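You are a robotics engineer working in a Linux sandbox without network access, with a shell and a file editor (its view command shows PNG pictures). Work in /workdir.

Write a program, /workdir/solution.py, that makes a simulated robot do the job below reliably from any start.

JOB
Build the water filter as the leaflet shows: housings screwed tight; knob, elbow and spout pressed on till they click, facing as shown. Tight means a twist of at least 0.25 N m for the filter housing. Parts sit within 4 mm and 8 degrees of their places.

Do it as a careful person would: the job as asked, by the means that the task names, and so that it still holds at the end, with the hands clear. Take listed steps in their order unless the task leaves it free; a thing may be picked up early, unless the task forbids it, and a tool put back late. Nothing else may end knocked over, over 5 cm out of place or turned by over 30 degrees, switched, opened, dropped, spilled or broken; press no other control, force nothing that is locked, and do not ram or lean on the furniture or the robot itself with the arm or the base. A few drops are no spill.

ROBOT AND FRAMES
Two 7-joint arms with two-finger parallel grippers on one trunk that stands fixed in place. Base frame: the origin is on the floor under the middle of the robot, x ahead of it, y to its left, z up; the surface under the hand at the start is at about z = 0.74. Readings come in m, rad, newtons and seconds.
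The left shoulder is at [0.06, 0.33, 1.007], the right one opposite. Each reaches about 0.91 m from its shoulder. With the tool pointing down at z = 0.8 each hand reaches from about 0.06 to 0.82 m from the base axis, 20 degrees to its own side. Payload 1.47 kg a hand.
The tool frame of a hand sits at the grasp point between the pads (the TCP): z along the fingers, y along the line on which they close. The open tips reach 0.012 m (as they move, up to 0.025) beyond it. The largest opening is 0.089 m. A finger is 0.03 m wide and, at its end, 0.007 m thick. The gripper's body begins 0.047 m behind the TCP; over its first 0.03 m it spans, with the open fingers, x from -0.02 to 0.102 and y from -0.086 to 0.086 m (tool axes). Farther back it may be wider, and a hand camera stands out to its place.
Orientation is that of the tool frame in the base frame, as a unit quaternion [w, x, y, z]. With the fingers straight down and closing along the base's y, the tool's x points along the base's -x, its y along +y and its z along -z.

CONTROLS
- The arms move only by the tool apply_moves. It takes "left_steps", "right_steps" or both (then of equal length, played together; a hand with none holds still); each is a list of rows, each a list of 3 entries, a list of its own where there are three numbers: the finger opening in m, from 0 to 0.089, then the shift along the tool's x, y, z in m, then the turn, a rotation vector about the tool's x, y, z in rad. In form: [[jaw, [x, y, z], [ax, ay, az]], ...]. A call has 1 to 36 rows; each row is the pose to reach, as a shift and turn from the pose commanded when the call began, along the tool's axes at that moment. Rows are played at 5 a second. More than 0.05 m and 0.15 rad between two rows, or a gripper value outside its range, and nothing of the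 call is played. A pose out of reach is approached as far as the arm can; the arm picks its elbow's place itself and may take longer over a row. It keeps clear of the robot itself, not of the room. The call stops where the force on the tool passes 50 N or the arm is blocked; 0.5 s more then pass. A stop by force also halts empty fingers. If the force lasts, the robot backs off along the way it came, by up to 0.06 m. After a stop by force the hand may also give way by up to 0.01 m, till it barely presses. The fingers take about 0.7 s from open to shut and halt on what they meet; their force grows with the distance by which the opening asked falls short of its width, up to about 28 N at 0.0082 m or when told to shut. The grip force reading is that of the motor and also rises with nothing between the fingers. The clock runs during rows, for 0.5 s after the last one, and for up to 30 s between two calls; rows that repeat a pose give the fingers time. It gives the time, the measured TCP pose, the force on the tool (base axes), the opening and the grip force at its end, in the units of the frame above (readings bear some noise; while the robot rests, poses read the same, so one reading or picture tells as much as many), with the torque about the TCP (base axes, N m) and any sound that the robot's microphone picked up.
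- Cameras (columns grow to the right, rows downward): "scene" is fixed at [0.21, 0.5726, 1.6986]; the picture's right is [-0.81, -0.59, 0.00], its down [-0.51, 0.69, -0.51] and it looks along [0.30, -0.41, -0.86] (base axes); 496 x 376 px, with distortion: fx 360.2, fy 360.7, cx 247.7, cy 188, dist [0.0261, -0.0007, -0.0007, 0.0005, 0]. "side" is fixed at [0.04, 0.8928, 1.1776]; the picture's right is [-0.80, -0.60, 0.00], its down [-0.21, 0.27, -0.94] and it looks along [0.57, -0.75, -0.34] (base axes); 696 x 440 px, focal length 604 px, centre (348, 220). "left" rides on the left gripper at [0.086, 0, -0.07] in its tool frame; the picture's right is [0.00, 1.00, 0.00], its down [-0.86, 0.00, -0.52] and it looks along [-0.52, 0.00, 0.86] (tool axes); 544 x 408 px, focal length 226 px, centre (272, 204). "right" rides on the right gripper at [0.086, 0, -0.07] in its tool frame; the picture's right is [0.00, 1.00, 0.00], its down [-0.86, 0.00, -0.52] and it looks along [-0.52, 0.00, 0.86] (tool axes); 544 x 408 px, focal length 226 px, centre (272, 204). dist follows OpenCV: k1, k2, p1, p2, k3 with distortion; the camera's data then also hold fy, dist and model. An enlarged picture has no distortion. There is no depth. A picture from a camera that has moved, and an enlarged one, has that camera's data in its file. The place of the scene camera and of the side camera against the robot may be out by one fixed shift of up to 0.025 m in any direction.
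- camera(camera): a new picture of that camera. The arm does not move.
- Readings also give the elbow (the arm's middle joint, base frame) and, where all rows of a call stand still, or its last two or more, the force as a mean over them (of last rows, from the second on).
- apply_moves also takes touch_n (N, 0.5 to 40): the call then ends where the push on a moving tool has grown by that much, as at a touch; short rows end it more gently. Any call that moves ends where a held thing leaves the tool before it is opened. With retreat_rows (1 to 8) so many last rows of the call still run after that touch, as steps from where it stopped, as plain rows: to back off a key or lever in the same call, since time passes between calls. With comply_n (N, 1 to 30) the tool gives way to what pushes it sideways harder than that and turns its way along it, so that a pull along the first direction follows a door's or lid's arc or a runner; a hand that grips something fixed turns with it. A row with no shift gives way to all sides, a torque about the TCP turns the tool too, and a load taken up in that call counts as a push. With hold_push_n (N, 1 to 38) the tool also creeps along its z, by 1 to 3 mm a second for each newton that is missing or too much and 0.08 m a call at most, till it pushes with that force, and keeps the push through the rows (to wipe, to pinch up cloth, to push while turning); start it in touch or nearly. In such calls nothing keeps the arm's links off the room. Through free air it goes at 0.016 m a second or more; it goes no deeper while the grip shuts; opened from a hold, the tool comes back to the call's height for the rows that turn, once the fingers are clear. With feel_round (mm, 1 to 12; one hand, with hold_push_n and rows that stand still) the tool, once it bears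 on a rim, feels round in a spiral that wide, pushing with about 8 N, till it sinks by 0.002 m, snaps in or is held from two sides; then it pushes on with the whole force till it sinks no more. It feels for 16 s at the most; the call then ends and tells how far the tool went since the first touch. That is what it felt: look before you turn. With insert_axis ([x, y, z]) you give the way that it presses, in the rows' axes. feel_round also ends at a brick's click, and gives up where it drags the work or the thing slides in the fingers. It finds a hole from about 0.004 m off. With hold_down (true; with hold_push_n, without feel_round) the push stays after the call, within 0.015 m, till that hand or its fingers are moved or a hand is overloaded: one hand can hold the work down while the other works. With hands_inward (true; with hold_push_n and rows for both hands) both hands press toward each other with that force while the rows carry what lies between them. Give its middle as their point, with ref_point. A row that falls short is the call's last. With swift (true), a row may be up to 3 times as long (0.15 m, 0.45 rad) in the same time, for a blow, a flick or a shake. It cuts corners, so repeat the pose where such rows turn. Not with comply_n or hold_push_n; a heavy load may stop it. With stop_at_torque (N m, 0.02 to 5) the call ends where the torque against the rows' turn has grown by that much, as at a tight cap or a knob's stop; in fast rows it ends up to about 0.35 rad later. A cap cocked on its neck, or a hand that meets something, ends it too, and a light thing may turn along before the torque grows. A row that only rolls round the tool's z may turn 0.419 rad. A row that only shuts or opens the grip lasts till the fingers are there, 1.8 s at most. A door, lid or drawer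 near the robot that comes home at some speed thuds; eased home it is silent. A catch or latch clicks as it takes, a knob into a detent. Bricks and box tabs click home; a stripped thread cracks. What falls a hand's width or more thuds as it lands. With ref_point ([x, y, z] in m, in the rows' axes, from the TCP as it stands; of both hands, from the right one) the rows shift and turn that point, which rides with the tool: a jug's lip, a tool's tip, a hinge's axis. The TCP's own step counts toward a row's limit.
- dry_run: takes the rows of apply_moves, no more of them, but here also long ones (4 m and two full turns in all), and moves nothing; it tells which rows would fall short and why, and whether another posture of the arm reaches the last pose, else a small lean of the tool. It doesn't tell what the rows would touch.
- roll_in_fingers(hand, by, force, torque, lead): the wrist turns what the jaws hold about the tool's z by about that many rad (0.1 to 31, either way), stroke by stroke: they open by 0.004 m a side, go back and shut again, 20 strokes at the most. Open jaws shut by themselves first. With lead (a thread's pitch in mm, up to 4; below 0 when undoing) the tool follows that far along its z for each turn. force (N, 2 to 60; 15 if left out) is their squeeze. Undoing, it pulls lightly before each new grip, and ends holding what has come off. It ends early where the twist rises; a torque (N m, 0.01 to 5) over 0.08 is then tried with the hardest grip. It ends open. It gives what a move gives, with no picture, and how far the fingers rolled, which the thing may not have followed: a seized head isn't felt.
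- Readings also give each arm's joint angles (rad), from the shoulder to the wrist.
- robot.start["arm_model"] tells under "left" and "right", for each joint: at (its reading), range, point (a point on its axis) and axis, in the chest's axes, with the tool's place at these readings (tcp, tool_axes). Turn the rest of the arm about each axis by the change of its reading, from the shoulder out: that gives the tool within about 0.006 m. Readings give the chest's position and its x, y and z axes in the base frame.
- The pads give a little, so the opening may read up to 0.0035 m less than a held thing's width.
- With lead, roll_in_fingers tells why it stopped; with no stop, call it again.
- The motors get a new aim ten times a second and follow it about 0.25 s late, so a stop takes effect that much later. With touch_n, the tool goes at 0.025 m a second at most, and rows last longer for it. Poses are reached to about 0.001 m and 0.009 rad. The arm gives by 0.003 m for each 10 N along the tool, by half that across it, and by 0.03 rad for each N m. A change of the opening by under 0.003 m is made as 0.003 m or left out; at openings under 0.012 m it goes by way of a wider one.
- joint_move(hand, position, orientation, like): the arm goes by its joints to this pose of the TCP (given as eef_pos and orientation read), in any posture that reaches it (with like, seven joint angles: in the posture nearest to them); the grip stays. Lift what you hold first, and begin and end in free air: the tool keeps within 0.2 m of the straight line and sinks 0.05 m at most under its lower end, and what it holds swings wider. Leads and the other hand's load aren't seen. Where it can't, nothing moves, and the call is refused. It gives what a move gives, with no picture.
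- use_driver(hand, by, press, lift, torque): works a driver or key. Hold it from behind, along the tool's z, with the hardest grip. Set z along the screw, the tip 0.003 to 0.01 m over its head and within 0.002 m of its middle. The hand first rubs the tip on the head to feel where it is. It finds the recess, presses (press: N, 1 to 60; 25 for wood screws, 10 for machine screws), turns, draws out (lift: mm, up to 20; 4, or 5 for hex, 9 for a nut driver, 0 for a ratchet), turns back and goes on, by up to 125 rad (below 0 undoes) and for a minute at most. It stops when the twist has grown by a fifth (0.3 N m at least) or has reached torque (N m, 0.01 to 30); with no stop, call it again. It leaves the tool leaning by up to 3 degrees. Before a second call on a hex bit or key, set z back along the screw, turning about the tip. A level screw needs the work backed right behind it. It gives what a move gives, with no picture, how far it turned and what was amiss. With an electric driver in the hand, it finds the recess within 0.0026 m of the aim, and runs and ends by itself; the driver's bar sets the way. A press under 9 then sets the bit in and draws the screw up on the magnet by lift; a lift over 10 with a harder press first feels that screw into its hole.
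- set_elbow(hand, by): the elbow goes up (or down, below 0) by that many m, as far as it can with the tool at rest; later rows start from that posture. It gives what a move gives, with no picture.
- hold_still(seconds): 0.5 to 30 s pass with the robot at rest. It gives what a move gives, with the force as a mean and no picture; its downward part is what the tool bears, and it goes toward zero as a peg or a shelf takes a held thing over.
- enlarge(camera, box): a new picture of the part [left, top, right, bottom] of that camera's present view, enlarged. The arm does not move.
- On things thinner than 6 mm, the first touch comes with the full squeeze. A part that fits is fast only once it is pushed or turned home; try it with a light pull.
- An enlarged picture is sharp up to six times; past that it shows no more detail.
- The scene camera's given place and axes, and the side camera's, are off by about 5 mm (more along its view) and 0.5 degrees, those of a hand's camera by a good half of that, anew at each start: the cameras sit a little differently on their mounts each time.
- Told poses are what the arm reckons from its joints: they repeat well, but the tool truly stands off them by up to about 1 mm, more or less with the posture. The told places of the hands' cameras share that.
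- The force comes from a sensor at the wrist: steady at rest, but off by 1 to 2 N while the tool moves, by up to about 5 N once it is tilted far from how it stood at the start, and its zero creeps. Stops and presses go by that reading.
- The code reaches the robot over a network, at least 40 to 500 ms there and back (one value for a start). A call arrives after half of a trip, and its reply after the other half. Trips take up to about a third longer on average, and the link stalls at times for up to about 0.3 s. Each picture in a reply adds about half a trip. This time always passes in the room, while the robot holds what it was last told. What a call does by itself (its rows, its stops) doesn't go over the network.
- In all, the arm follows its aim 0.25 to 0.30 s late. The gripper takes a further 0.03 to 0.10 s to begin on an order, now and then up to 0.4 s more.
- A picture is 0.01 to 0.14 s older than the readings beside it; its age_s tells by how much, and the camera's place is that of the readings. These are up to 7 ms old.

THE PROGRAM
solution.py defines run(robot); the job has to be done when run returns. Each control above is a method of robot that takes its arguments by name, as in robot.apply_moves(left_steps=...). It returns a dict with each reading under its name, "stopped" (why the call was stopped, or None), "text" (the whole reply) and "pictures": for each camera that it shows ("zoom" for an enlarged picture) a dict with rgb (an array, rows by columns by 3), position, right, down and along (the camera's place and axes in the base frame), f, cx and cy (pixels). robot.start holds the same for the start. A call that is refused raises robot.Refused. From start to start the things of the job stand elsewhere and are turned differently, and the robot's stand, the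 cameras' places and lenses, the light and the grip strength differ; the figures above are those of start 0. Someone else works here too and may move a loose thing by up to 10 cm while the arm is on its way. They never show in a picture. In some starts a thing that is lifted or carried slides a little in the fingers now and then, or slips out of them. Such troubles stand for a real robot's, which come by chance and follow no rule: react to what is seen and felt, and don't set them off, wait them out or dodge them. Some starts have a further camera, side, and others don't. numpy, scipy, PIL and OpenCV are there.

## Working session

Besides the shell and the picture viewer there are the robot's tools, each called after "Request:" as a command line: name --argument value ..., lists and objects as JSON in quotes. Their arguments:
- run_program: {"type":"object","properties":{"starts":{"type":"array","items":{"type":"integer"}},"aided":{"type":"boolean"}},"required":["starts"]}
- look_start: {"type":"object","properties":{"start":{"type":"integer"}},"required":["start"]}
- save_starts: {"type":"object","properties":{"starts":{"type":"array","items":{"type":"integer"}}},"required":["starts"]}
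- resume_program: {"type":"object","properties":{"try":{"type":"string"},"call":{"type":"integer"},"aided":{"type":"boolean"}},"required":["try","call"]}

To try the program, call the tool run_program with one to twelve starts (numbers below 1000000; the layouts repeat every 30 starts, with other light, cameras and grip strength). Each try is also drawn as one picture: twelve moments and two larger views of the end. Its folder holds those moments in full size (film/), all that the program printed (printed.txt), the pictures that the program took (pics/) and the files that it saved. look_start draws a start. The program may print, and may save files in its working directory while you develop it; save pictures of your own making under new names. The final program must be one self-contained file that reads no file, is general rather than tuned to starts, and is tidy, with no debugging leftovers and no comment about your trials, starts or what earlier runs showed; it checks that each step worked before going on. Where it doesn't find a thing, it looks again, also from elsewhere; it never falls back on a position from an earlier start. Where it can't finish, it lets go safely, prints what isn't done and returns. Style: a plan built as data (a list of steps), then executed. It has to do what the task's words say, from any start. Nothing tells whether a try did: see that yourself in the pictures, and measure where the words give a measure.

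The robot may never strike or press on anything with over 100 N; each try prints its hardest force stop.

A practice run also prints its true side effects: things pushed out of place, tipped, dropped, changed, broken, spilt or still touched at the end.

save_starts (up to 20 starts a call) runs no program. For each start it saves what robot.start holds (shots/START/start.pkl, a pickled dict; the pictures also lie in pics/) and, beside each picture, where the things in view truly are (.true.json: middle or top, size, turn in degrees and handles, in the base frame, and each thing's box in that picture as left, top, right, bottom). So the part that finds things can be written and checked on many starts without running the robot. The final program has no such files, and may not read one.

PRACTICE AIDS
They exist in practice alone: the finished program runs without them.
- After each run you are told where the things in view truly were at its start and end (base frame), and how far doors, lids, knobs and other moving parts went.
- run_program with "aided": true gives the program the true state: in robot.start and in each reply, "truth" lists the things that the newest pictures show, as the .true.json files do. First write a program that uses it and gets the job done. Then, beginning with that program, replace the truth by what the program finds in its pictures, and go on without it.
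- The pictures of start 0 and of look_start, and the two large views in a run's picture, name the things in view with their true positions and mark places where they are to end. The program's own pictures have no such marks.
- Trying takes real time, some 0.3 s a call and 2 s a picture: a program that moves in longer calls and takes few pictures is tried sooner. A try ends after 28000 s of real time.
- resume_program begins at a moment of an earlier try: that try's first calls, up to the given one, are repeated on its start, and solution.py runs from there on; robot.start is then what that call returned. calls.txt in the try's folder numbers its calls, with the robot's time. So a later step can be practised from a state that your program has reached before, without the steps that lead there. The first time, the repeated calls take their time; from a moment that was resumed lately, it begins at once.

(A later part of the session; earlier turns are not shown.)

```bash
cd /workdir && grep -v '\]   \. ' runs/015_start2/log.txt | cut -c1-230
```

```text
[25 43s] claim base 0.63 [0.614 0.15  0.764] z1.0 | base 0.28 [0.614 0.235 0.764] z1.0 LEFT []
[36 65s] calibrated right [0.6399 0.184  0.74  ] [ 1.3 -0.8  1.7] [-3.4 -3.2  1.6]
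[49 88s] calibrated left [0.6401 0.1839 0.74  ] [-1.6 -0.1  1.6] [3.1 2.5 2.1]
[49 88s] claim sealing r 0.83 [0.758 0.176 0.762] z1.0 | sealing r 0.81 [0.76  0.091 0.762] z1.0 | sealing r 0.76 [0.755 0.261 0.762] z1.0 LEFT []
[49 88s] claim leaflet 0.48 [0.928 0.162 0.87 ] z1.0 | leaflet 0.42 [0.923 0.094 0.87 ] z1.0 | leaflet 0.30 [0.891 0.117 0.87 ] z1.0 LEFT []
[49 88s] claim spout 0.59 [ 0.662 -0.187  0.831] z1.0 | spout 0.32 [ 0.451 -0.564  0.831] z1.0 LEFT []
[49 88s] claim drip grat 0.91 [0.787 0.532 0.747] z1.0 | tap knob 0.87 [ 0.79  -0.087  0.75 ] z1.0 | black car 0.85 [0.707 0.558 0.777] z1.0 | blue cart 0.82 [0.538 0.546 0.777] z1.0 | end plug 0.81 [0.511 0.472 0.749] z1.0 | inle
[49 88s] SCENE [('base', [0.614, 0.149, 0.764]), ('sealing ', [0.758, 0.176, 0.762]), ('sealing ', [0.76, 0.091, 0.762]), ('sealing ', [0.755, 0.261, 0.762]), ('leaflet', [0.928, 0.162, 0.87]), ('spout', [0.662, -0.187, 0.831]), (
[51 103s] TAKE [0.755 0.261 0.762] sealing ring l c2.4 g0.3 w10 p20 [yaw151 lean19>yaw-90 lean19] to [0.64  0.269 0.788]
[54 108s] locate v19 sealing ring  sup 0.72 col 0.79 moved [-0.1  1.3  0. ] [0. 0. 0.] TRUTH-est [0.1 0.3 0. ] tilt 0 yaw -88.0
[63 123s] locate v20 sealing ring HELD sup 0.59 col 0.79 moved [0.  1.  2.7] [ 0.9 -0.  -0. ] TRUTH-est [ 2.5 -0.5 -1.9] tilt 3 yaw 29.0
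[63 123s] held v20 sealing ring True moved [ 0.8  0.4 -0.2] [-0.2 -2.4 -0.1] TRUTH-est [ 2.2 -0.   0.2] tilt 3 yaw 29.0
[63 123s] locate v20 base  sup 0.68 col 0.45 moved [-0.3  0.6  0. ] [0. 0. 0.] 
[66 129s] LOWERED sealing ring True [0.5 0.5 4.1]
[69 132s] locate v21 sealing ring  sup 0.66 col 0.76 moved [-1.5  0.7  0. ] [0. 0. 0.] TRUTH-est [0.5 0.3 0. ] tilt 0 yaw 27.0
[71 134s] TAKE [0.758 0.176 0.762] sealing ring l c2.4 g0.3 w10 p20 [yaw151 lean19>yaw-90 lean19] to [0.64  0.184 0.788]
[74 139s] locate v22 sealing ring  sup 0.75 col 0.81 moved [-0.2  1.2  0. ] [0. 0. 0.] TRUTH-est [0.3 0.6 0. ] tilt 0 yaw -88.0
[82 153s] locate v23 sealing ring HELD sup 0.63 col 0.79 moved [0.  1.1 4.2] [ 2.4 -0.   0. ] TRUTH-est [ 2.2 -1.2 -3.6] tilt 2 yaw 28.0
[82 153s] held v23 sealing ring True moved [ 2.   0.4 -3. ] [0.2 1.7 0.1] TRUTH-est [ 1.9 -1.  -2.8] tilt 2 yaw 28.0
[82 153s] locate v23 base  sup 0.77 col 0.35 moved [-0.5  0.5  0. ] [0. 0. 0.] 
[85 158s] LOWERED sealing ring True [ 0.9 -0.2  6.8]
[88 161s] locate v24 sealing ring  sup 0.74 col 0.76 moved [-1.   1.3  0. ] [0. 0. 0.] TRUTH-est [1.2 0.7 0. ] tilt 0 yaw 25.0
[90 163s] TAKE [0.76  0.091 0.762] sealing ring l c2.4 g0.3 w10 p20 [yaw166 lean19>yaw104 lean19] to [0.64  0.099 0.788]
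[93 168s] locate v25 sealing ring  sup 0.69 col 0.81 moved [0.1 1.2 0. ] [0. 0. 0.] TRUTH-est [0.5 0.6 0. ] tilt 0 yaw -88.0
[103 182s] locate v26 sealing ring HELD sup 0.74 col 0.79 moved [-0.2  0.9  3.8] [ 0.2  0.1 -0. ] TRUTH-est [-0.8  1.3 -3.6] tilt 5 yaw -154.0
[103 182s] held v26 sealing ring True moved [-0.5  0.7 -2.7] [ 0.1 -1.3  0. ] TRUTH-est [-0.   1.  -2.2] tilt 5 yaw -154.0
[103 182s] locate v26 base  sup 0.60 col 0.48 moved [0.  0.4 0. ] [0. 0. 0.] 
[107 189s] LOWERED sealing ring True [ 1.  -0.3  6.9]
[110 192s] locate v27 sealing ring  sup 0.71 col 0.79 moved [0.6 0.6 0. ] [0. 0. 0.] TRUTH-est [0.7 0.4 0. ] tilt 0 yaw -156.0
[112 194s] TAKE [0.408 0.552 0.777] white cartridge l c0.7 g0.0 w35 p0 [yaw105 lean0>yaw59 lean0] to [0.64  0.269 0.772]
[115 199s] locate v28 white cartridge  sup 0.78 col 0.81 moved [-0.7 -0.2  0. ] [0. 0. 0.] TRUTH-est [-0.3  0.   0. ] tilt 0 yaw 6.0
[124 212s] locate v29 white cartridge HELD sup 0.82 col 0.49 moved [0.2 0.4 0.9] [-0.5  0.3 -0. ] TRUTH-est [-0.1 -0.1 -0.5] tilt 0 yaw -39.0
[124 212s] held v29 white cartridge True moved [-1.   0.1  0. ] [ 0.2  0.9 -0. ] TRUTH-est [-0.4 -0.6  0.4] tilt 0 yaw -39.0
[124 212s] locate v29 base  sup 0.64 col 0.51 moved [0.  0.3 0. ] [0. 0. 0.] 
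[129 224s] LOWERED white cartridge True [0.1 0.5 0.3]
[132 226s] locate v30 white cartridge  sup 0.82 col 0.80 moved [-0.6  0.3  0. ] [0. 0. 0.] TRUTH-est [0.5 0.7 0. ] tilt 0 yaw -40.0
[134 228s] TAKE [0.707 0.558 0.777] black cartridge l c1.0 g0.0 w35 p10 [yaw-149 lean9>yaw-150 lean9] to [0.64  0.184 0.772]
[137 236s] locate v31 black cartridge  sup 0.82 col 0.80 moved [-0.2  1.   0. ] [0. 0. 0.] TRUTH-est [0.1 0.  0. ] tilt 0 yaw 94.0
[147 252s] locate v32 black cartridge HELD sup 0.74 col 0.75 moved [-0.3 -0.2 -0.2] [ 0.1 -0.1  0. ] TRUTH-est [0.5 0.3 0.5] tilt 0 yaw 94.0
[147 252s] held v32 black cartridge True moved [-0.4 -0.1  0. ] [-0.  0. -0.] TRUTH-est [0.6 0.2 0.4] tilt 0 yaw 94.0
[147 252s] locate v32 base  sup 0.52 col 0.62 moved [-0.4  0.3  0. ] [0. 0. 0.] 
[152 264s] LOWERED black cartridge True [ 0.4 -0.2  0.1]
[155 266s] locate v33 black cartridge  sup 0.77 col 0.81 moved [-0.2  0.9  0. ] [0. 0. 0.] TRUTH-est [0.3 0.1 0. ] tilt 0 yaw 94.0
[157 269s] TAKE [0.538 0.546 0.777] blue cartridge l c0.9 g0.0 w35 p0 [yaw89 lean0>yaw44 lean0] to [0.64  0.099 0.772]
[160 273s] locate v34 blue cartridge  sup 0.79 col 0.83 moved [-0.4 -0.   0. ] [0. 0. 0.] TRUTH-est [0.5 0.7 0. ] tilt 0 yaw -118.0
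[170 290s] locate v35 blue cartridge HELD sup 0.77 col 0.81 moved [ 0.7  0.7 -0.2] [ 0.2 -0.2  0. ] TRUTH-est [-0.3  0.9  0.4] tilt 0 yaw -163.0
[170 290s] held v35 blue cartridge True moved [-0.7  0.4  0. ] [ 0.2 -0.3 -0. ] TRUTH-est [0.2 0.8 0.2] tilt 0 yaw -163.0
[170 290s] locate v35 base  sup 0.61 col 0.51 moved [0.2 0.8 0. ] [0. 0. 0.] 
[174 300s] LOWERED blue cartridge True [ 0.3 -0.1 -0.1]
[177 303s] locate v36 blue cartridge  sup 0.83 col 0.83 moved [-0.7  0.   0. ] [0. 0. 0.] TRUTH-est [1. 1. 0.] tilt 0 yaw -163.0
[179 305s] TAKE [0.595 0.371 0.749] end plug l c0.3 g0.0 w30 p0 [yaw75 lean0>yaw59 lean0] to [0.639 0.269 0.838]
[182 309s] locate v37 end plug  sup 0.72 col 0.83 moved [0.1 0.1 0. ] [0. 0. 0.] TRUTH-est [0.3 1.3 0. ] tilt 0 yaw 98.0
[192 324s] locate v38 end plug HELD sup 0.85 col 0.75 moved [ 0.6  1.  -0.8] [-1.3  0.7 -0. ] TRUTH-est [0.6 0.4 0.7] tilt 0 yaw 83.0
[192 324s] held v38 end plug True moved [-0.5  0.   0.1] [ 0.1  2.5 -0. ] TRUTH-est [1. 1. 0.] tilt 0 yaw 83.0
[192 324s] locate v38 white cartridge  sup 0.75 col 0.77 moved [ 0.1 -0.   0. ] [0. 0. 0.] TRUTH-est [0.5 0.7 0. ] tilt 0 yaw -40.0
[195 331s] LOWERED end plug True [-0.   0.1  1. ]
[198 334s] locate v39 end plug  sup 0.74 col 0.83 moved [-0.7 -0.1  0. ] [0. 0. 0.] TRUTH-est [ 0.2  0.8 -0. ] tilt 0 yaw 83.0
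[200 336s] TAKE [0.423 0.392 0.749] end plug l c0.6 g0.0 w30 p0 [yaw89 lean0>yaw59 lean0] to [0.64  0.185 0.838]
[203 339s] locate v40 end plug  sup 0.72 col 0.61 moved [-0.6 -0.2  0. ] [0. 0. 0.] TRUTH-est [-0.6  0.9  0. ] tilt 0 yaw -151.0
[213 354s] locate v41 end plug HELD sup 0.82 col 0.83 moved [ 0.8  1.4 -1.8] [ 2.4 -1.4  0. ] TRUTH-est [-0.4 -0.6  2.4] tilt 1 yaw 180.0
[213 354s] held v41 end plug True moved [-0.2  0.1  0.1] [ 0.1  1.4 -0. ] TRUTH-est [0.4 0.6 0.7] tilt 1 yaw 180.0
[213 354s] locate v41 black cartridge  sup 0.76 col 0.82 moved [-0.4 -0.7  0. ] [0. 0. 0.] TRUTH-est [0.7 0.8 0. ] tilt 0 yaw 94.0
[216 361s] LOWERED end plug True [0.1 0.5 0.2]
[219 364s] locate v42 end plug  sup 0.69 col 0.83 moved [-0.8 -0.9  0. ] [0. 0. 0.] TRUTH-est [ 0.1  1.1 -0. ] tilt 0 yaw 180.0
[221 366s] TAKE [0.511 0.472 0.749] end plug l c0.8 g0.0 w30 p0 [yaw89 lean0>yaw44 lean0] to [0.639 0.099 0.838]
[224 371s] locate v43 end plug  sup 0.76 col 0.72 moved [-0.5 -0.1  0. ] [0. 0. 0.] TRUTH-est [-0.1  1.4  0. ] tilt 0 yaw 147.0
[234 388s] locate v44 end plug HELD sup 0.88 col 0.83 moved [ 1.4  1.4 -1.2] [-0.3  0.3 -0. ] TRUTH-est [-0.3  0.2  1.7] tilt 1 yaw 102.0
[234 388s] held v44 end plug True moved [-0.8 -0.   0.1] [ 0.   2.7 -0. ] TRUTH-est [0.5 1.  0.5] tilt 1 yaw 102.0
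[234 388s] locate v44 blue cartridge  sup 0.77 col 0.83 moved [ 0.1 -0.3  0. ] [0. 0. 0.] TRUTH-est [0.9 1.4 0. ] tilt 0 yaw -163.0
[239 398s] LOWERED end plug True [ 0.9 -0.3  0.7]
[242 401s] locate v45 end plug  sup 0.75 col 0.83 moved [ 0.2 -0.8  0. ] [0. 0. 0.] TRUTH-est [ 0.7  0.9 -0. ] tilt 0 yaw 102.0
[244 403s] TAKE [ 0.496 -0.108  0.767] filter housing l c5.6 g0.0 w52 p-30 [yaw107 lean61>yaw-149 lean29] to [0.43 0.03 0.74]
[247 413s] locate v46 filter housing  sup 0.80 col 0.82 moved [-0.1  0.6  0. ] [-0.   0.  -0.2] TRUTH-est [ 0.5  0.5 -0.4] tilt 92 yaw 108.0
[257 431s] locate v47 filter housing HELD sup 0.44 col 0.41 moved [-1.3 -0.7  6.2] [ 0.2 -0.3  0. ] TRUTH-est [ 2.1  0.4 -6.1] tilt 0 yaw 31.0
[257 431s] held v47 filter housing True moved [-4.1 -0.2 -5.6] [ 0.1  0.1 -0.1] TRUTH-est [ 1.6 -0.1 -6.8] tilt 0 yaw 31.0
[259 435s] LOWERED filter housing True [0.  0.  7.1]
[261 438s] TAKE [0.43  0.03  0.789] filter housing l c0.7 g0.0 w52 p0 [yaw-149 lean0>yaw59 lean0] to [0.64  0.269 0.787]
[266 452s] locate v48 filter housing  sup 0.61 col 0.54 moved [-0.2 -0.   0. ] [0. 0. 0.] TRUTH-est [1.2 1.  0. ] tilt 0 yaw 31.0
[276 470s] locate v49 filter housing HELD sup 0.79 col 0.36 moved [ 0.1  0.2 -1. ] [-0.5  0.3  0. ] TRUTH-est [ 0.7 -0.3  1.5] tilt 1 yaw -119.0
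[276 470s] held v49 filter housing True moved [-0.1 -0.1  0. ] [-0.1  0.8  0. ] TRUTH-est [ 0.7 -0.2  0.4] tilt 1 yaw -119.0
[276 470s] locate v49 base  sup 0.79 col 0.51 moved [-0.3  0.3  0. ] [0. 0. 0.] 
[280 486s] LOWERED filter housing True [ 0.   1.2 -1.9]
[288 581s] locate v50 filter housing  sup 0.86 col 0.58 moved [-1.2  0.3  0. ] [0. 0. 0.] TRUTH-est [ 0.2  0.6 -0. ] tilt 0 yaw -130.0
[290 583s] TAKE [ 0.378 -0.124  0.767] filter housing r c5.5 g0.0 w52 p-30 [yaw-68 lean61>yaw-149 lean29] to [0.415 0.    0.74 ]
[295 595s] locate v51 filter housing  sup 0.84 col 0.80 moved [ 0.2 -0.1  0. ] [ 0.  -0.  -0.5] TRUTH-est [-0.4  0.3 -0.4] tilt 92 yaw -69.0
[303 610s] locate v52 filter housing HELD sup 0.43 col 0.38 moved [-1.5 -0.8  5. ] [ 1.5 -2.6  0. ] TRUTH-est [ 1.5  0.9 -4.9] tilt 0 yaw 30.0
[303 610s] held v52 filter housing True moved [-3.8 -0.1 -4.2] [ 0.2  2.6 -0.2] TRUTH-est [ 1.1  0.6 -5.5] tilt 0 yaw 30.0
[305 614s] LOWERED filter housing True [-0.   0.2  7.2]
[307 616s] TAKE [0.415 0.    0.789] filter housing l c0.6 g0.0 w52 p0 [yaw-149 lean0>yaw59 lean0] to [0.64  0.184 0.787]
[312 627s] locate v53 filter housing  sup 0.70 col 0.54 moved [-2.  -1.9  0. ] [0. 0. 0.] TRUTH-est [2.  0.9 0. ] tilt 0 yaw 30.0
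[321 644s] locate v54 filter housing HELD sup 0.74 col 0.41 moved [-0.1 -0.1 -2.6] [-0.5  0.3  0. ] TRUTH-est [ 0.6 -0.7  3.1] tilt 0 yaw -120.0
[321 644s] held v54 filter housing True moved [ 0.6 -0.2  1.7] [-0.   0.3 -0. ] TRUTH-est [ 0.7 -0.2  2.2] tilt 0 yaw -120.0
[321 644s] locate v54 base  sup 0.58 col 0.58 moved [-0.8  0.2  0. ] [0. 0. 0.] 
[326 662s] LOWERED filter housing True [ 0.4  1.3 -3.5]
[334 756s] locate v55 filter housing  sup 0.77 col 0.54 moved [-1.2  0.2  0. ] [0. 0. 0.] TRUTH-est [ 0.4  0.8 -0. ] tilt 0 yaw -131.0
[336 758s] TAKE [ 0.588 -0.099  0.767] filter housing r c0.5 g0.3 w52 p-90 [yaw-90 lean1>yaw180 lean1] to [0.464 0.    0.769]
[341 772s] locate v56 filter housing  sup 0.71 col 0.83 moved [-0.   0.5  0. ] [ 0.   0.  -0.5] TRUTH-est [ 0.1  0.3 -0.4] tilt 92 yaw -91.0
[351 789s] locate v57 filter housing HELD sup 0.72 col 0.61 moved [ 0.2 -0.   0.7] [-0.   0.1  0. ] TRUTH-est [-0.6  0.  -0.3] tilt 92 yaw -152.0
[351 789s] held v57 filter housing True moved [-0.1 -0.   0. ] [ 0.   0.3 -0.2] TRUTH-est [-0.4  0.   0.4] tilt 92 yaw -152.0
[355 796s] LOWERED filter housing True [-0.3  0.2  0.1]
[357 799s] TAKE [0.415 0.    0.767] filter housing l c5.3 g0.0 w52 p-30 [yaw180 lean61>yaw-149 lean29] to [0.415 0.    0.74 ]
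[362 812s] locate v58 filter housing  sup 0.85 col 0.83 moved [-0.4 -3.7  0. ] [-0.   0.   0.1] TRUTH-est [ 0.4  0.7 -0.4] tilt 92 yaw -105.0
[370 827s] locate v59 filter housing HELD sup 0.45 col 0.41 moved [-0.2 -0.1 -3.9] [-0.5  0.9 -0. ] TRUTH-est [0.5 0.6 3.6] tilt 0 yaw 23.0
[370 827s] held v59 filter housing True moved [-0.2 -0.2  0.7] [-0.   0.2  0. ] TRUTH-est [0.8 0.5 0.2] tilt 0 yaw 23.0
[373 833s] LOWERED filter housing True [ 0.1 -0.2  0.5]
[375 836s] TAKE [0.415 0.    0.789] filter housing l c0.5 g0.0 w52 p0 [yaw-149 lean0>yaw44 lean0] to [0.64  0.099 0.787]
[378 838s] locate v60 filter housing  sup 0.69 col 0.50 moved [-0.8 -0.3  0. ] [0. 0. 0.] TRUTH-est [0.8 1.3 0. ] tilt 0 yaw 23.0
[387 855s] locate v61 filter housing HELD sup 0.63 col 0.44 moved [ 0.3  0.3 -1.5] [-1.  1. -0.] TRUTH-est [ 0.1 -0.6  2.1] tilt 0 yaw -142.0
[387 855s] held v61 filter housing True moved [ 0.4 -0.3 -0. ] [-0.1  1.   0. ] TRUTH-est [0.4 0.2 0.6] tilt 0 yaw -142.0
[387 855s] locate v61 base  sup 0.66 col 0.64 moved [-0.6  0.4  0. ] [0. 0. 0.] 
[392 873s] LOWERED filter housing True [ 0.9  1.  -1.7]
[400 968s] locate v62 filter housing  sup 0.81 col 0.47 moved [-1.3 -0.   0. ] [0. 0. 0.] TRUTH-est [ 0.6  1.  -0. ] tilt 0 yaw -153.0
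[402 970s] TAKE [ 0.79  -0.087  0.75 ] tap knob r c2.6 g0.0 w28 p20 [yaw-165 lean19>yaw-120 lean19] to [0.569 0.099 0.778]
[406 981s] locate v63 tap knob  sup 0.86 col 0.83 moved [1.3 1.3 0. ] [0. 0. 0.] TRUTH-est [-0.9  0.7 -0.5] tilt 0 yaw 24.0
[415 995s] locate v64 tap knob HELD sup 0.83 col 0.83 moved [-0.  -0.   0.3] [-0.7  0.4 -0. ] TRUTH-est [-0.2 -0.   0.6] tilt 0 yaw 69.0
[415 995s] held v64 tap knob True moved [-0.2 -0.1  0. ] [-0.1 -0.6 -0. ] TRUTH-est [-0.   0.1  0.9] tilt 0 yaw 69.0
[415 995s] locate v64 base  sup 0.50 col 0.20 moved [ 0.1 -2.8  0. ] [0. 0. 0.] 
[421 1009s] LOWERED tap knob True [-0.2  1.8 -0.9]
[438 1024s] locate v65 tap knob  sup 0.91 col 0.83 moved [-0.5  0.4  0. ] [0. 0. 0.] TRUTH-est [-0.2 -0.5  0. ] tilt 0 yaw 67.0
[440 1027s] TAKE [ 0.636 -0.279  0.748] inlet elbow r c2.0 g0.5 w40 p-90 [yaw-169 lean0>yaw-130 lean0] to [ 0.436 -0.08   0.749]
[445 1049s] locate v66 inlet elbow  sup 0.83 col 0.82 moved [0.2 0.6 0. ] [ 0.   0.  -0.1] TRUTH-est [0.4 0.8 0.1] tilt 90 yaw -79.0
[454 1066s] PRINT elbow pressed into the inlet: the inlet elbow slipped out of the fingers
[460 1074s] claim inlet elb 0.77 [0.339 0.008 0.748] z0.0 LEFT []
[460 1074s] TAKE [0.339 0.008 0.748] inlet elbow l c5.7 g0.0 w40 p60 [yaw150 lean29>yaw-170 lean59] to [0.569 0.284 0.775]
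[465 1085s] locate v69 inlet elbow  sup 0.90 col 0.83 moved [-0.5  0.3  0. ] [ 0.   0.  -0.3] TRUTH-est [0.7 0.5 0.4] tilt 90 yaw -119.0
[474 1100s] locate v70 inlet elbow HELD sup 0.89 col 0.77 moved [-0.3 -0.   0.2] [ 0.  -0.2 -0. ] TRUTH-est [-0.1 -0.2 -0.4] tilt 0 yaw -90.0
[474 1100s] held v70 inlet elbow True moved [-0.3  0.   0. ] [-0.4 -0.1  0.4] TRUTH-est [-0.3 -0.2  0. ] tilt 0 yaw -90.0
[474 1100s] locate v70 base  sup 0.54 col 0.32 moved [-1.6 -0.   0. ] [0. 0. 0.] 
[478 1109s] LOWERED inlet elbow True [-0.1 -0.3  2.2]
[514 1148s] locate v71 inlet elbow  sup 0.93 col 0.69 moved [-1.  -0.3  0. ] [ 0.   0.  -2.1] TRUTH-est [-0.2  0.8  0. ] tilt 0 yaw -92.0
[516 1151s] TAKE [0.765 0.415 0.75 ] drip cup l c1.2 g0.0 w55 p10 [yaw180 lean9>yaw164 lean9] to [0.58  0.019 0.772]
[519 1154s] locate v72 drip cup  sup 0.75 col 0.81 moved [-0.2  1.1  0. ] [0. 0. 0.] TRUTH-est [0.9 0.4 0. ] tilt 0 yaw 75.0
[527 1169s] locate v73 drip cup HELD sup 0.77 col 0.80 moved [-2.9  0.8  2.7] [-0.4 -1.4  0. ] TRUTH-est [ 0.3  0.  -0.6] tilt 1 yaw 60.0
[527 1169s] held v73 drip cup True moved [-2.5  0.1 -3.1] [0.5 1.3 0.1] TRUTH-est [ 0.4  0.1 -0.5] tilt 1 yaw 60.0
[527 1169s] locate v73 base  sup 0.90 col 0.09 moved [-1.5  0.7  0. ] [0. 0. 0.] 
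[532 1194s] LOWERED drip cup False [-2.3 -1.9  5.2]
[536 1197s] locate v74 drip cup HELD sup 0.76 col 0.80 moved [ 0. -0.  0.] [ 0.   0.2 -0. ] TRUTH-est [ 0.7  0.9 -0.4] tilt 1 yaw 60.0
[536 1197s] held v74 drip cup True moved [ 0.  0. -0.] [ 0.  -0.2  0. ] TRUTH-est [ 0.7  0.9 -0.4] tilt 1 yaw 60.0
[536 1197s] locate v74 base  sup 0.27 col 0.05 moved [-0.5 -3.1  0. ] [0. 0. 0.] 
[542 1223s] LOWERED drip cup False [0.  1.6 4.8]
[546 1226s] locate v75 drip cup HELD sup 0.76 col 0.80 moved [-0.   0.   0.2] [ 0.1  0.5 -0. ] TRUTH-est [0.7 0.3 0.3] tilt 1 yaw 60.0
[546 1226s] held v75 drip cup True moved [-0.2  0.  -0. ] [ 0.3 -0.7  0. ] TRUTH-est [0.8 0.3 0.4] tilt 1 yaw 60.0
[546 1226s] locate v75 base  sup 0.86 col 0.12 moved [-2.2  1.6  0. ] [0. 0. 0.] 
[552 1253s] LOWERED drip cup False [ 3.1 -2.5  4.9]
[553 1254s] PRINT cup into its seat: the drip cup does not go in
[563 1271s] claim drip cup 0.74 [0.414 0.    0.75 ] z1.0 | drip cup 0.32 [0.574 0.016 0.782] z1.0 LEFT []
[563 1271s] TAKE [0.414 0.    0.75 ] drip cup l c0.3 g0.0 w55 p0 [yaw29 lean0>yaw44 lean0] to [0.58  0.019 0.772]
[566 1275s] locate v78 drip cup  sup 0.77 col 0.80 moved [0.2 0.5 0. ] [0. 0. 0.] TRUTH-est [0.  0.4 0. ] tilt 0 yaw 64.0
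[574 1286s] locate v79 drip cup HELD sup 0.72 col 0.80 moved [0.5 0.5 0.3] [ 0.1 -0.1  0. ] TRUTH-est [ 0.4 -0.  -0.3] tilt 0 yaw 79.0
[574 1286s] held v79 drip cup True moved [-0.9  0.1 -0. ] [-0.1 -0.4 -0. ] TRUTH-est [ 0.3 -0.3 -0. ] tilt 0 yaw 79.0
[574 1286s] locate v79 base  sup 0.40 col 0.20 moved [2.  2.6 0. ] [0. 0. 0.] 
[580 1313s] LOWERED drip cup True [-2.7 -2.5  0.1]
[583 1316s] locate v80 drip cup  sup 0.84 col 0.79 moved [-2.1 -0.8  0. ] [0. 0. 0.] TRUTH-est [0.5 0.7 0. ] tilt 0 yaw 84.0
[585 1318s] TAKE [0.787 0.532 0.747] drip grate l c2.1 g0.0 w55 p20 [yaw-165 lean19>yaw-135 lean19] to [0.577 0.018 0.787]
[588 1326s] locate v81 drip grate  sup 1.00 col 0.83 moved [-2.1  1.1  0. ] [0. 0. 0.] TRUTH-est [ 0.6  0.4 -0.5] tilt 0 yaw 150.0
[592 1334s] PRINT grate onto the cup: the left hand met something
[594 1336s] TAKE [0.784 0.534 0.747] drip grate l c2.1 g0.0 w55 p20 [yaw-165 lean19>yaw-135 lean19] to [0.577 0.018 0.787]
[597 1338s] locate v82 drip grate  sup 0.94 col 0.83 moved [ 2.  -3.4  0. ] [0. 0. 0.] TRUTH-est [ 0.5 -0.1 -0.5] tilt 0 yaw 150.0
[607 1356s] locate v83 drip grate HELD sup 0.89 col 0.71 moved [0.1 0.1 0.5] [ 0.1 -0.1  0. ] TRUTH-est [1.1 1.1 0.2] tilt 1 yaw -180.0
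[607 1356s] held v83 drip grate True moved [-0.3 -0.1  0. ] [-0.5 -0.8 -0.2] TRUTH-est [1.4 1.3 0.9] tilt 1 yaw -180.0
[607 1356s] locate v83 drip cup  sup 0.84 col 0.48 moved [-0.1  0.2  0. ] [0. 0. 0.] TRUTH-est [0.7 0.5 0. ] tilt 0 yaw 84.0
[611 1365s] LOWERED drip grate True [ 0.7 -0.2  0. ]
[614 1368s] locate v84 drip grate  sup 0.84 col 0.72 moved [0.2 1.  0. ] [0. 0. 0.] TRUTH-est [ 1.3 -0.3 -1.5] tilt 0 yaw 180.0
[616 1370s] TAKE [ 0.662 -0.187  0.831] spout r c2.5 g0.5 w9 p10 [yaw-173 lean9>yaw179 lean9] to [0.65  0.019 0.787]
[621 1381s] locate v85 spout  sup 0.70 col 0.58 moved [0.3 1.  0. ] [ 0.   0.  -0.4] 
[630 1396s] PRINT spout pressed into the outlet: the spout slipped out of the fingers
```

```bash
cd /workdir && awk -F'[][ ]' '$2>=440 && $2<=461' runs/015_start2/log.txt | cut -c1-200; echo; awk -F'[][ ]' '$2>=616' runs/015_start2/log.txt | cut -c1-200; echo; awk -F'[][ ]' '$2>=585 && $2<=594' runs/015_start2/log.txt | cut -c1-200
```

```text
[440 1027s]   . l [0.3284 0.5191 1.0496] w60.7 F [ 0.2  0.  -0.9] J3 -0.2 J7 -1.7 
[440 1027s] TAKE [ 0.636 -0.279  0.748] inlet elbow r c2.0 g0.5 w40 p-90 [yaw-169 lean0>yaw-130 lean0] to [ 0.436 -0.08   0.749]
[441 1040s]   . r [ 0.3314 -0.5197  1.0518] w36.3 F [-0.5  1.1 -0.2] J3 2.3 J7 -1.1 
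[442 1044s]   . r [ 0.33   -0.5199  1.0496] w36.3 F [-0.7  1.3 -0.1] J3 0.0 J7 -1.8 
[443 1048s]   . r [ 0.6306 -0.2824  0.8381] w53.7 F [-0.8  1.1 -0.2] J3 0.4 J7 0.0 
[444 1049s]   . r [ 0.6299 -0.2815  0.8371] w53.7 F [-0.7  1.1  0.1] J3 0.4 J7 0.0 
[445 1049s] locate v66 inlet elbow  sup 0.83 col 0.82 moved [0.2 0.6 0. ] [ 0.   0.  -0.1] TRUTH-est [0.4 0.8 0.1] tilt 90 yaw -79.0
[446 1050s]   . r [ 0.6311 -0.2807  0.8371] w53.7 F [-0.7  1.1  0. ] J3 0.3 J7 0.1 
[447 1054s]   . r [ 0.6302 -0.2801  0.771 ] w53.7 F [-0.8  1.2 -0.4] J3 0.3 J7 0.1 
[448 1055s]   . r [ 0.6305 -0.2808  0.7666] w53.7 F [-0.7  1.2 -0.2] J3 0.3 J7 0.1 
[449 1057s]   . r [ 0.6302 -0.2799  0.7677] w53.7 F [-0.5  1.1 -0.2] J3 0.3 J7 0.1 
[450 1058s]   . r [ 0.6293 -0.2803  0.7667] w53.7 F [-0.6  1.2 -0.3] J3 0.3 J7 0.1 
[451 1060s]   . r [ 0.6294 -0.2803  0.7667] w39.2 F [-0.6  0.9 -0.3] J3 0.3 J7 0.1 
[452 1061s]   . r [ 0.629  -0.2803  0.8015] w39.2 F [-0.5  1.2 -0.4] J3 0.4 J7 0.1 
[453 1064s]   . r [ 0.3803 -0.1154  0.825 ] w0.0 F [-0.5  1.4  0. ] J3 0.7 J7 -0.3 stopped in row 12 (right hand): the held thing left the tool; the commanded pose is now th
[454 1066s]   . r [ 0.3803 -0.1156  0.8251] w20.0 F [-0.6  1.1 -0.1] J3 0.7 J7 -0.3 
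[454 1066s] PRINT elbow pressed into the inlet: the inlet elbow slipped out of the fingers
[455 1067s]   . r [ 0.3798 -0.1153  0.9005] w20.0 F [-0.8  1.3 -0.3] J3 0.6 J7 -0.4 
[456 1068s]   . l [0.3284 0.5191 1.0496] w60.7 F [ 0.2 -0.2 -0.8] J3 -0.2 J7 -1.7 
[457 1071s]   . r [ 0.3242 -0.1939  0.9809] w88.9 F [-1.   0.8  0. ] J3 0.0 J7 -2.1 
[459 1074s]   . r [ 0.481  -0.1135  0.9704] w88.9 F [-0.9  1.1  0.2] J3 -0.0 J7 -2.0 
[460 1074s] claim inlet elb 0.77 [0.339 0.008 0.748] z0.0 LEFT []
[460 1074s] TAKE [0.339 0.008 0.748] inlet elbow l c5.7 g0.0 w40 p60 [yaw150 lean29>yaw-170 lean59] to [0.569 0.284 0.775]
[461 1078s]   . r [ 0.3304 -0.519   1.0501] w88.9 F [-0.9  1.2 -0.2] J3 -0.3 J7 -1.7 

[616 1370s]   . r [ 0.33   -0.5201  1.0504] w88.9 F [-0.9  1.1  0.2] J3 -0.0 J7 -1.8 
[616 1370s] TAKE [ 0.662 -0.187  0.831] spout r c2.5 g0.5 w9 p10 [yaw-173 lean9>yaw179 lean9] to [0.65  0.019 0.787]
[617 1375s]   . l [0.3279 0.521  1.0474] w64.5 F [ 0.  -0.4 -1. ] J3 -0.9 J7 -1.0 
[618 1377s]   . l [0.3299 0.5205 1.0496] w64.5 F [-0.1 -0.1 -1. ] J3 -0.0 J7 -1.8 
[619 1380s]   . r [ 0.7036 -0.1825  0.9611] w34.8 F [-0.9  1.2  0.6] J3 0.4 J7 0.3 
[620 1381s]   . r [ 0.7032 -0.1824  0.9614] w34.8 F [-0.9  0.9  0.1] J3 0.4 J7 0.3 
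[621 1381s] locate v85 spout  sup 0.70 col 0.58 moved [0.3 1.  0. ] [ 0.   0.  -0.4] 
[622 1383s]   . r [ 0.7041 -0.1818  0.9617] w34.8 F [-1.1  1.2  0. ] J3 0.4 J7 0.3 
[623 1386s]   . r [ 0.7039 -0.1816  0.8951] w34.8 F [-0.6  1.3  0. ] J3 0.4 J7 0.3 
[624 1387s]   . r [ 0.7042 -0.1813  0.8916] w34.8 F [-0.7  1.3  0. ] J3 0.4 J7 0.3 
[625 1389s]   . r [ 0.7032 -0.1818  0.8916] w34.8 F [-0.7  1.2  0. ] J3 0.4 J7 0.3 
[626 1390s]   . r [ 0.7044 -0.1821  0.8904] w34.8 F [-0.9  1.1  0.1] J3 0.4 J7 0.3 
[627 1392s]   . r [ 0.7044 -0.182   0.8904] w9.7 F [-0.9  1.4  0.1] J3 0.4 J7 0.3 
[628 1393s]   . r [ 0.7032 -0.1819  0.9253] w9.7 F [-0.8  0.9 -1.5] J3 0.4 J7 0.3 
[629 1395s]   . r [0.6621 0.001  0.9498] w0.0 F [-0.5  0.8  0.1] J3 0.4 J7 0.7 stopped in row 6 (right hand): the held thing left the tool; the commanded pose is now the
[630 1396s]   . r [0.6618 0.0012 0.9499] w20.0 F [-0.5  1.1  0.5] J3 0.4 J7 0.7 
[630 1396s] PRINT spout pressed into the outlet: the spout slipped out of the fingers
[631 1397s]   . r [0.6618 0.0012 0.9499] w20.0 F [-0.7  1.   0.4] J3 0.4 J7 0.7 
[632 1398s]   . l [0.3299 0.5203 1.05  ] w64.5 F [-0.1 -0.3 -0.9] J3 -0.0 J7 -1.8 
[633 1403s]   . r [ 0.3302 -0.5205  1.0504] w20.0 F [-0.5  1.3 -0.1] J3 -0.2 J7 -1.7 
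[634 1406s]   . l [0.5566 0.0855 0.9807] w88.9 F [-0.4 -0.3 -0.7] J3 0.4 J7 -1.9 
[636 1408s]   . l [0.6549 0.0425 0.9719] w88.9 F [-0.6 -0.1 -0.9] J3 0.4 J7 -1.9 

[585 1318s]   . r [ 0.33   -0.5201  1.0504] w88.9 F [-0.8  0.9 -0.1] J3 -0.0 J7 -1.8 
[585 1318s] TAKE [0.787 0.532 0.747] drip grate l c2.1 g0.0 w55 p20 [yaw-165 lean19>yaw-135 lean19] to [0.577 0.018 0.787]
[586 1325s]   . l [0.7757 0.5192 0.8263] w68.9 F [ 0.  -0.2 -1. ] J3 -0.4 J7 -0.3 
[587 1326s]   . l [0.7757 0.5192 0.8262] w68.9 F [ 0.  -0.3 -1. ] J3 -0.4 J7 -0.3 
[588 1326s] locate v81 drip grate  sup 1.00 col 0.83 moved [-2.1  1.1  0. ] [0. 0. 0.] TRUTH-est [ 0.6  0.4 -0.5] tilt 0 yaw 150.0
[589 1328s]   . l [0.7742 0.5199 0.8252] w68.9 F [-0.1 -0.3 -0.8] J3 -0.4 J7 -0.3 
[590 1331s]   . l [0.7732 0.52   0.763 ] w69.3 F [-1.6 -0.3  4. ] J3 -0.4 J7 -0.3 
[591 1333s]   . l [0.7735 0.5202 0.7627] w70.0 F [-3.4 -0.7  8.4] J3 -0.4 J7 -0.3 
[592 1334s]   . l [0.7757 0.5217 0.7633] w68.9 F [ 0.8 -0.6  0.9] J3 -0.4 J7 -0.3 stopped in row 2 (left hand): TOUCH; the commanded pose now lies on the row's line, as far
[592 1334s] PRINT grate onto the cup: the left hand met something
[593 1335s]   . l [0.775  0.5229 0.8419] w68.9 F [-0.1  0.1 -1.2] J3 -0.4 J7 -0.2 
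[594 1336s]   . r [ 0.33   -0.5201  1.0504] w88.9 F [-0.7  1.   0.1] J3 -0.0 J7 -1.8 
[594 1336s] TAKE [0.784 0.534 0.747] drip grate l c2.1 g0.0 w55 p20 [yaw-165 lean19>yaw-135 lean19] to [0.577 0.018 0.787]
```

```bash
cd /workdir && for n in 0 1 3; do echo == $n; grep -v '\]   \. ' runs/015_start$n/log.txt | grep -v -e SCENE -e 'calibrated' | tail -n +6 | cut -c1-190 | head -48; done
```

```text
== 0
[52 104s] TAKE [0.718 0.11  0.762] sealing ring l c2.4 g0.3 w10 p20 [yaw-154 lean19>yaw119 lean19] to [0.591 0.17  0.788]
[55 110s] locate v19 sealing ring  sup 0.66 col 0.79 moved [0.2 0.4 0. ] [0. 0. 0.] TRUTH-est [-0.7  0.   0. ] tilt 0 yaw -94.0
[62 122s] PRINT ring round the left neck: the sealing ring did not come between the fingers
[70 138s] claim sealing r 0.55 [0.717 0.11  0.753] z1.0 LEFT []
[70 138s] TAKE [0.711 0.025 0.762] sealing ring l c2.5 g0.3 w10 p20 [yaw145 lean19>yaw134 lean19] to [0.591 0.17  0.788]
[73 145s] locate v22 sealing ring  sup 0.71 col 0.79 moved [-0.3  0.3  0. ] [0. 0. 0.] TRUTH-est [-0.2 -0.2  0. ] tilt 0 yaw -94.0
[83 160s] locate v23 sealing ring HELD sup 0.73 col 0.69 moved [ 0.5 -0.6  5.7] [-1.3 -1.3 -0. ] TRUTH-est [-2.9 -0.3 -4.7] tilt 2 yaw -105.0
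[83 160s] held v23 sealing ring True moved [ 2.2  0.4 -4.6] [0.1 2.  0. ] TRUTH-est [-2.5 -0.2 -4. ] tilt 2 yaw -105.0
[83 160s] locate v23 base  sup 0.52 col 0.56 moved [-0.4  0.2  0. ] [0. 0. 0.] 
[87 167s] LOWERED sealing ring True [0.2 1.1 8.8]
[90 169s] locate v24 sealing ring  sup 0.34 col 0.61 moved [-4.8  3.6  0. ] [0. 0. 0.] TRUTH-est [ 3.2 -3.3  9. ] tilt 20 yaw -108.0
[90 169s] PRINT ring round the left neck: the sealing ring does not sit in its place
[96 176s] claim sealing r 0.38 [0.722 0.107 0.753] z1.0 | sealing r 0.33 [ 0.707 -0.065  0.753] z1.0 LEFT ['sealing ring']
[106 189s] claim sealing r 0.41 [0.722 0.106 0.753] z1.0 | sealing r 0.28 [ 0.707 -0.065  0.753] z1.0 LEFT []
[106 189s] TAKE [ 0.706 -0.06   0.762] sealing ring r c2.6 g0.3 w10 p20 [yaw160 lean19>yaw-90 lean19] to [0.591 0.17  0.788]
[110 221s] locate v32 sealing ring  sup 0.70 col 0.81 moved [-0.2  0.5  0. ] [0. 0. 0.] TRUTH-est [-0.3 -0.5  0. ] tilt 0 yaw -94.0
[117 232s] PRINT ring round the left neck: the sealing ring did not come between the fingers
[125 250s] claim sealing r 0.73 [0.718 0.116 0.753] z1.0 | sealing r 0.56 [ 0.707 -0.06   0.753] z1.0 LEFT []
[125 250s] PRINT ring round the left neck: no hand can take the sealing ring there
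[127 272s] PRINT ring round the left neck: no hand can take the sealing ring there
[129 291s] PRINT ring round the left neck: no hand can take the sealing ring there
[131 311s] PRINT ring round the left neck: no hand can take the sealing ring there
[134 335s] PRINT Not done: ring round the left neck; ring round the middle neck; ring round the right neck; white cartridge into the left neck; black cartridge into the middle neck; blue car
== 1
[51 108s] TAKE [0.744 0.065 0.762] sealing ring l c2.5 g0.3 w10 p20 [yaw149 lean19>yaw-135 lean19] to [0.591 0.069 0.788]
[54 113s] locate v19 sealing ring  sup 0.72 col 0.79 moved [-0.6  0.6  0. ] [0. 0. 0.] TRUTH-est [-0.8 -0.2  0. ] tilt 0 yaw -91.0
[63 128s] locate v20 sealing ring HELD sup 0.34 col 0.69 moved [-0.4 -0.4  4.7] [ 0.8 -0.8  0. ] TRUTH-est [-0.2 -0.7 -4.4] tilt 1 yaw -15.0
[63 128s] held v20 sealing ring True moved [ 1.1  0.5 -3.2] [ 0.1 -2.  -0. ] TRUTH-est [-1.  -0.7 -3.1] tilt 1 yaw -15.0
[63 128s] locate v20 base  sup 0.64 col 0.43 moved [0.5 0.6 0. ] [0. 0. 0.] 
[65 132s] LOWERED sealing ring True [ 0.5 -0.1  6.7]
[68 135s] locate v21 sealing ring  sup 0.39 col 0.66 moved [ 0.2 -3.4  0. ] [0. 0. 0.] TRUTH-est [-0.3  3.  10. ] tilt 22 yaw -14.0
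[70 138s] TAKE [ 0.743 -0.106  0.762] sealing ring r c2.5 g0.3 w10 p20 [yaw-150 lean19>yaw-90 lean19] to [ 0.591 -0.016  0.788]
[75 152s] locate v22 sealing ring  sup 0.78 col 0.79 moved [ 0.1 -0.2  0. ] [0. 0. 0.] TRUTH-est [-0.8  0.9  0. ] tilt 0 yaw -91.0
[82 165s] PRINT ring round the middle neck: the sealing ring did not come between the fingers
[88 173s] claim sealing r 0.58 [ 0.744 -0.104  0.753] z1.0 LEFT []
[88 173s] TAKE [ 0.744 -0.021  0.762] sealing ring r c2.5 g0.3 w10 p20 [yaw-165 lean19>yaw-90 lean19] to [ 0.591 -0.016  0.788]
[91 182s] locate v25 sealing ring  sup 0.68 col 0.81 moved [-0.4  0.4  0. ] [0. 0. 0.] TRUTH-est [-0.3  0.1  0. ] tilt 0 yaw -90.0
[100 197s] locate v26 sealing ring HELD sup 0.79 col 0.79 moved [0.  0.8 2.4] [ 1.5 -0.   0. ] TRUTH-est [-1.8 -0.9 -2.2] tilt 1 yaw -17.0
[100 197s] held v26 sealing ring True moved [ 0.7 -0.6 -0.2] [ 0.3 -2.2  0.1] TRUTH-est [-1.2 -0.6 -0.2] tilt 1 yaw -17.0
[100 197s] locate v26 base  sup 0.67 col 0.41 moved [-0.3  0.5  0. ] [0. 0. 0.] 
[105 207s] LOWERED sealing ring True [-0.1  0.5  5.2]
[108 210s] locate v27 sealing ring  sup 0.49 col 0.81 moved [-1.4 -0.9  0. ] [0. 0. 0.] TRUTH-est [-0.6  1.4  9. ] tilt 16 yaw -16.0
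[110 212s] PRINT ring round the right neck: no hand can take the sealing ring there
[112 218s] PRINT ring round the right neck: no hand can take the sealing ring there
[114 223s] PRINT ring round the right neck: no hand can take the sealing ring there
[116 228s] PRINT ring round the right neck: no hand can take the sealing ring there
[118 234s] PRINT ring round the right neck: no hand can take the sealing ring there
[120 240s] PRINT ring round the right neck: no hand can take the sealing ring there
[122 246s] PRINT ring round the right neck: no hand can take the sealing ring there
[126 257s] PRINT Not done: ring round the right neck; white cartridge into the left neck; black cartridge into the middle neck; blue cartridge into the right neck; plug into the white cartri
== 3
[52 118s] TAKE [0.708 0.132 0.762] sealing ring l c1.7 g0.5 w10 p0 [yaw-178 lean0>yaw-135 lean0] to [0.59  0.17  0.788]
[55 124s] locate v19 sealing ring  sup 0.72 col 0.83 moved [ 0.4 -0.6  0. ] [0. 0. 0.] TRUTH-est [0.4 0.5 0. ] tilt 0 yaw -88.0
[65 141s] locate v20 sealing ring HELD sup 0.59 col 0.81 moved [-0.6 -0.6  0.2] [-0.  0.  0.] TRUTH-est [0.7 0.1 1. ] tilt 2 yaw -46.0
[65 141s] held v20 sealing ring True moved [-0.6 -0.  -0.5] [-1.2  0.  -0. ] TRUTH-est [ 0.5 -0.1  0.7] tilt 2 yaw -46.0
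[65 141s] locate v20 base  sup 0.53 col 0.58 moved [ 0.2 -0.2  0. ] [0. 0. 0.] 
[68 148s] LOWERED sealing ring True [ 0.1 -1.  -0.5]
[71 152s] locate v21 sealing ring  sup 0.85 col 0.76 moved [ 0.4 -0.1  0. ] [0. 0. 0.] TRUTH-est [1.  0.4 0. ] tilt 0 yaw -47.0
[73 155s] TAKE [0.711 0.047 0.762] sealing ring l c2.4 g0.3 w10 p20 [yaw151 lean19>yaw119 lean19] to [0.59  0.085 0.788]
[76 160s] locate v22 sealing ring  sup 0.64 col 0.79 moved [ 0.1 -0.5  0. ] [0. 0. 0.] TRUTH-est [1.3 0.3 0. ] tilt 0 yaw -88.0
[82 172s] PRINT ring round the middle neck: the sealing ring did not come between the fingers
[90 189s] claim sealing r 0.55 [0.711 0.046 0.753] z1.0 LEFT []
[90 189s] TAKE [ 0.713 -0.038  0.762] sealing ring r c2.5 g0.3 w10 p20 [yaw-178 lean19>yaw-150 lean19] to [0.59  0.085 0.788]
[94 202s] locate v25 sealing ring  sup 0.59 col 0.81 moved [ 0.6 -0.3  0. ] [0. 0. 0.] TRUTH-est [0.2 0.2 0. ] tilt 0 yaw -88.0
[99 213s] PRINT ring round the middle neck: the sealing ring did not come between the fingers
[107 235s] claim sealing r 0.69 [0.711 0.05  0.753] z1.0 | sealing r 0.59 [ 0.715 -0.039  0.753] z1.0 LEFT []
[107 235s] PRINT ring round the middle neck: no hand can take the sealing ring there
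[109 251s] PRINT ring round the middle neck: no hand can take the sealing ring there
[111 267s] PRINT ring round the middle neck: no hand can take the sealing ring there
[113 282s] PRINT ring round the middle neck: no hand can take the sealing ring there
[115 297s] PRINT ring round the middle neck: no hand can take the sealing ring there
[118 316s] PRINT Not done: ring round the middle neck; ring round the right neck; white cartridge into the left neck; black cartridge into the middle neck; blue cartridge into the right neck
```

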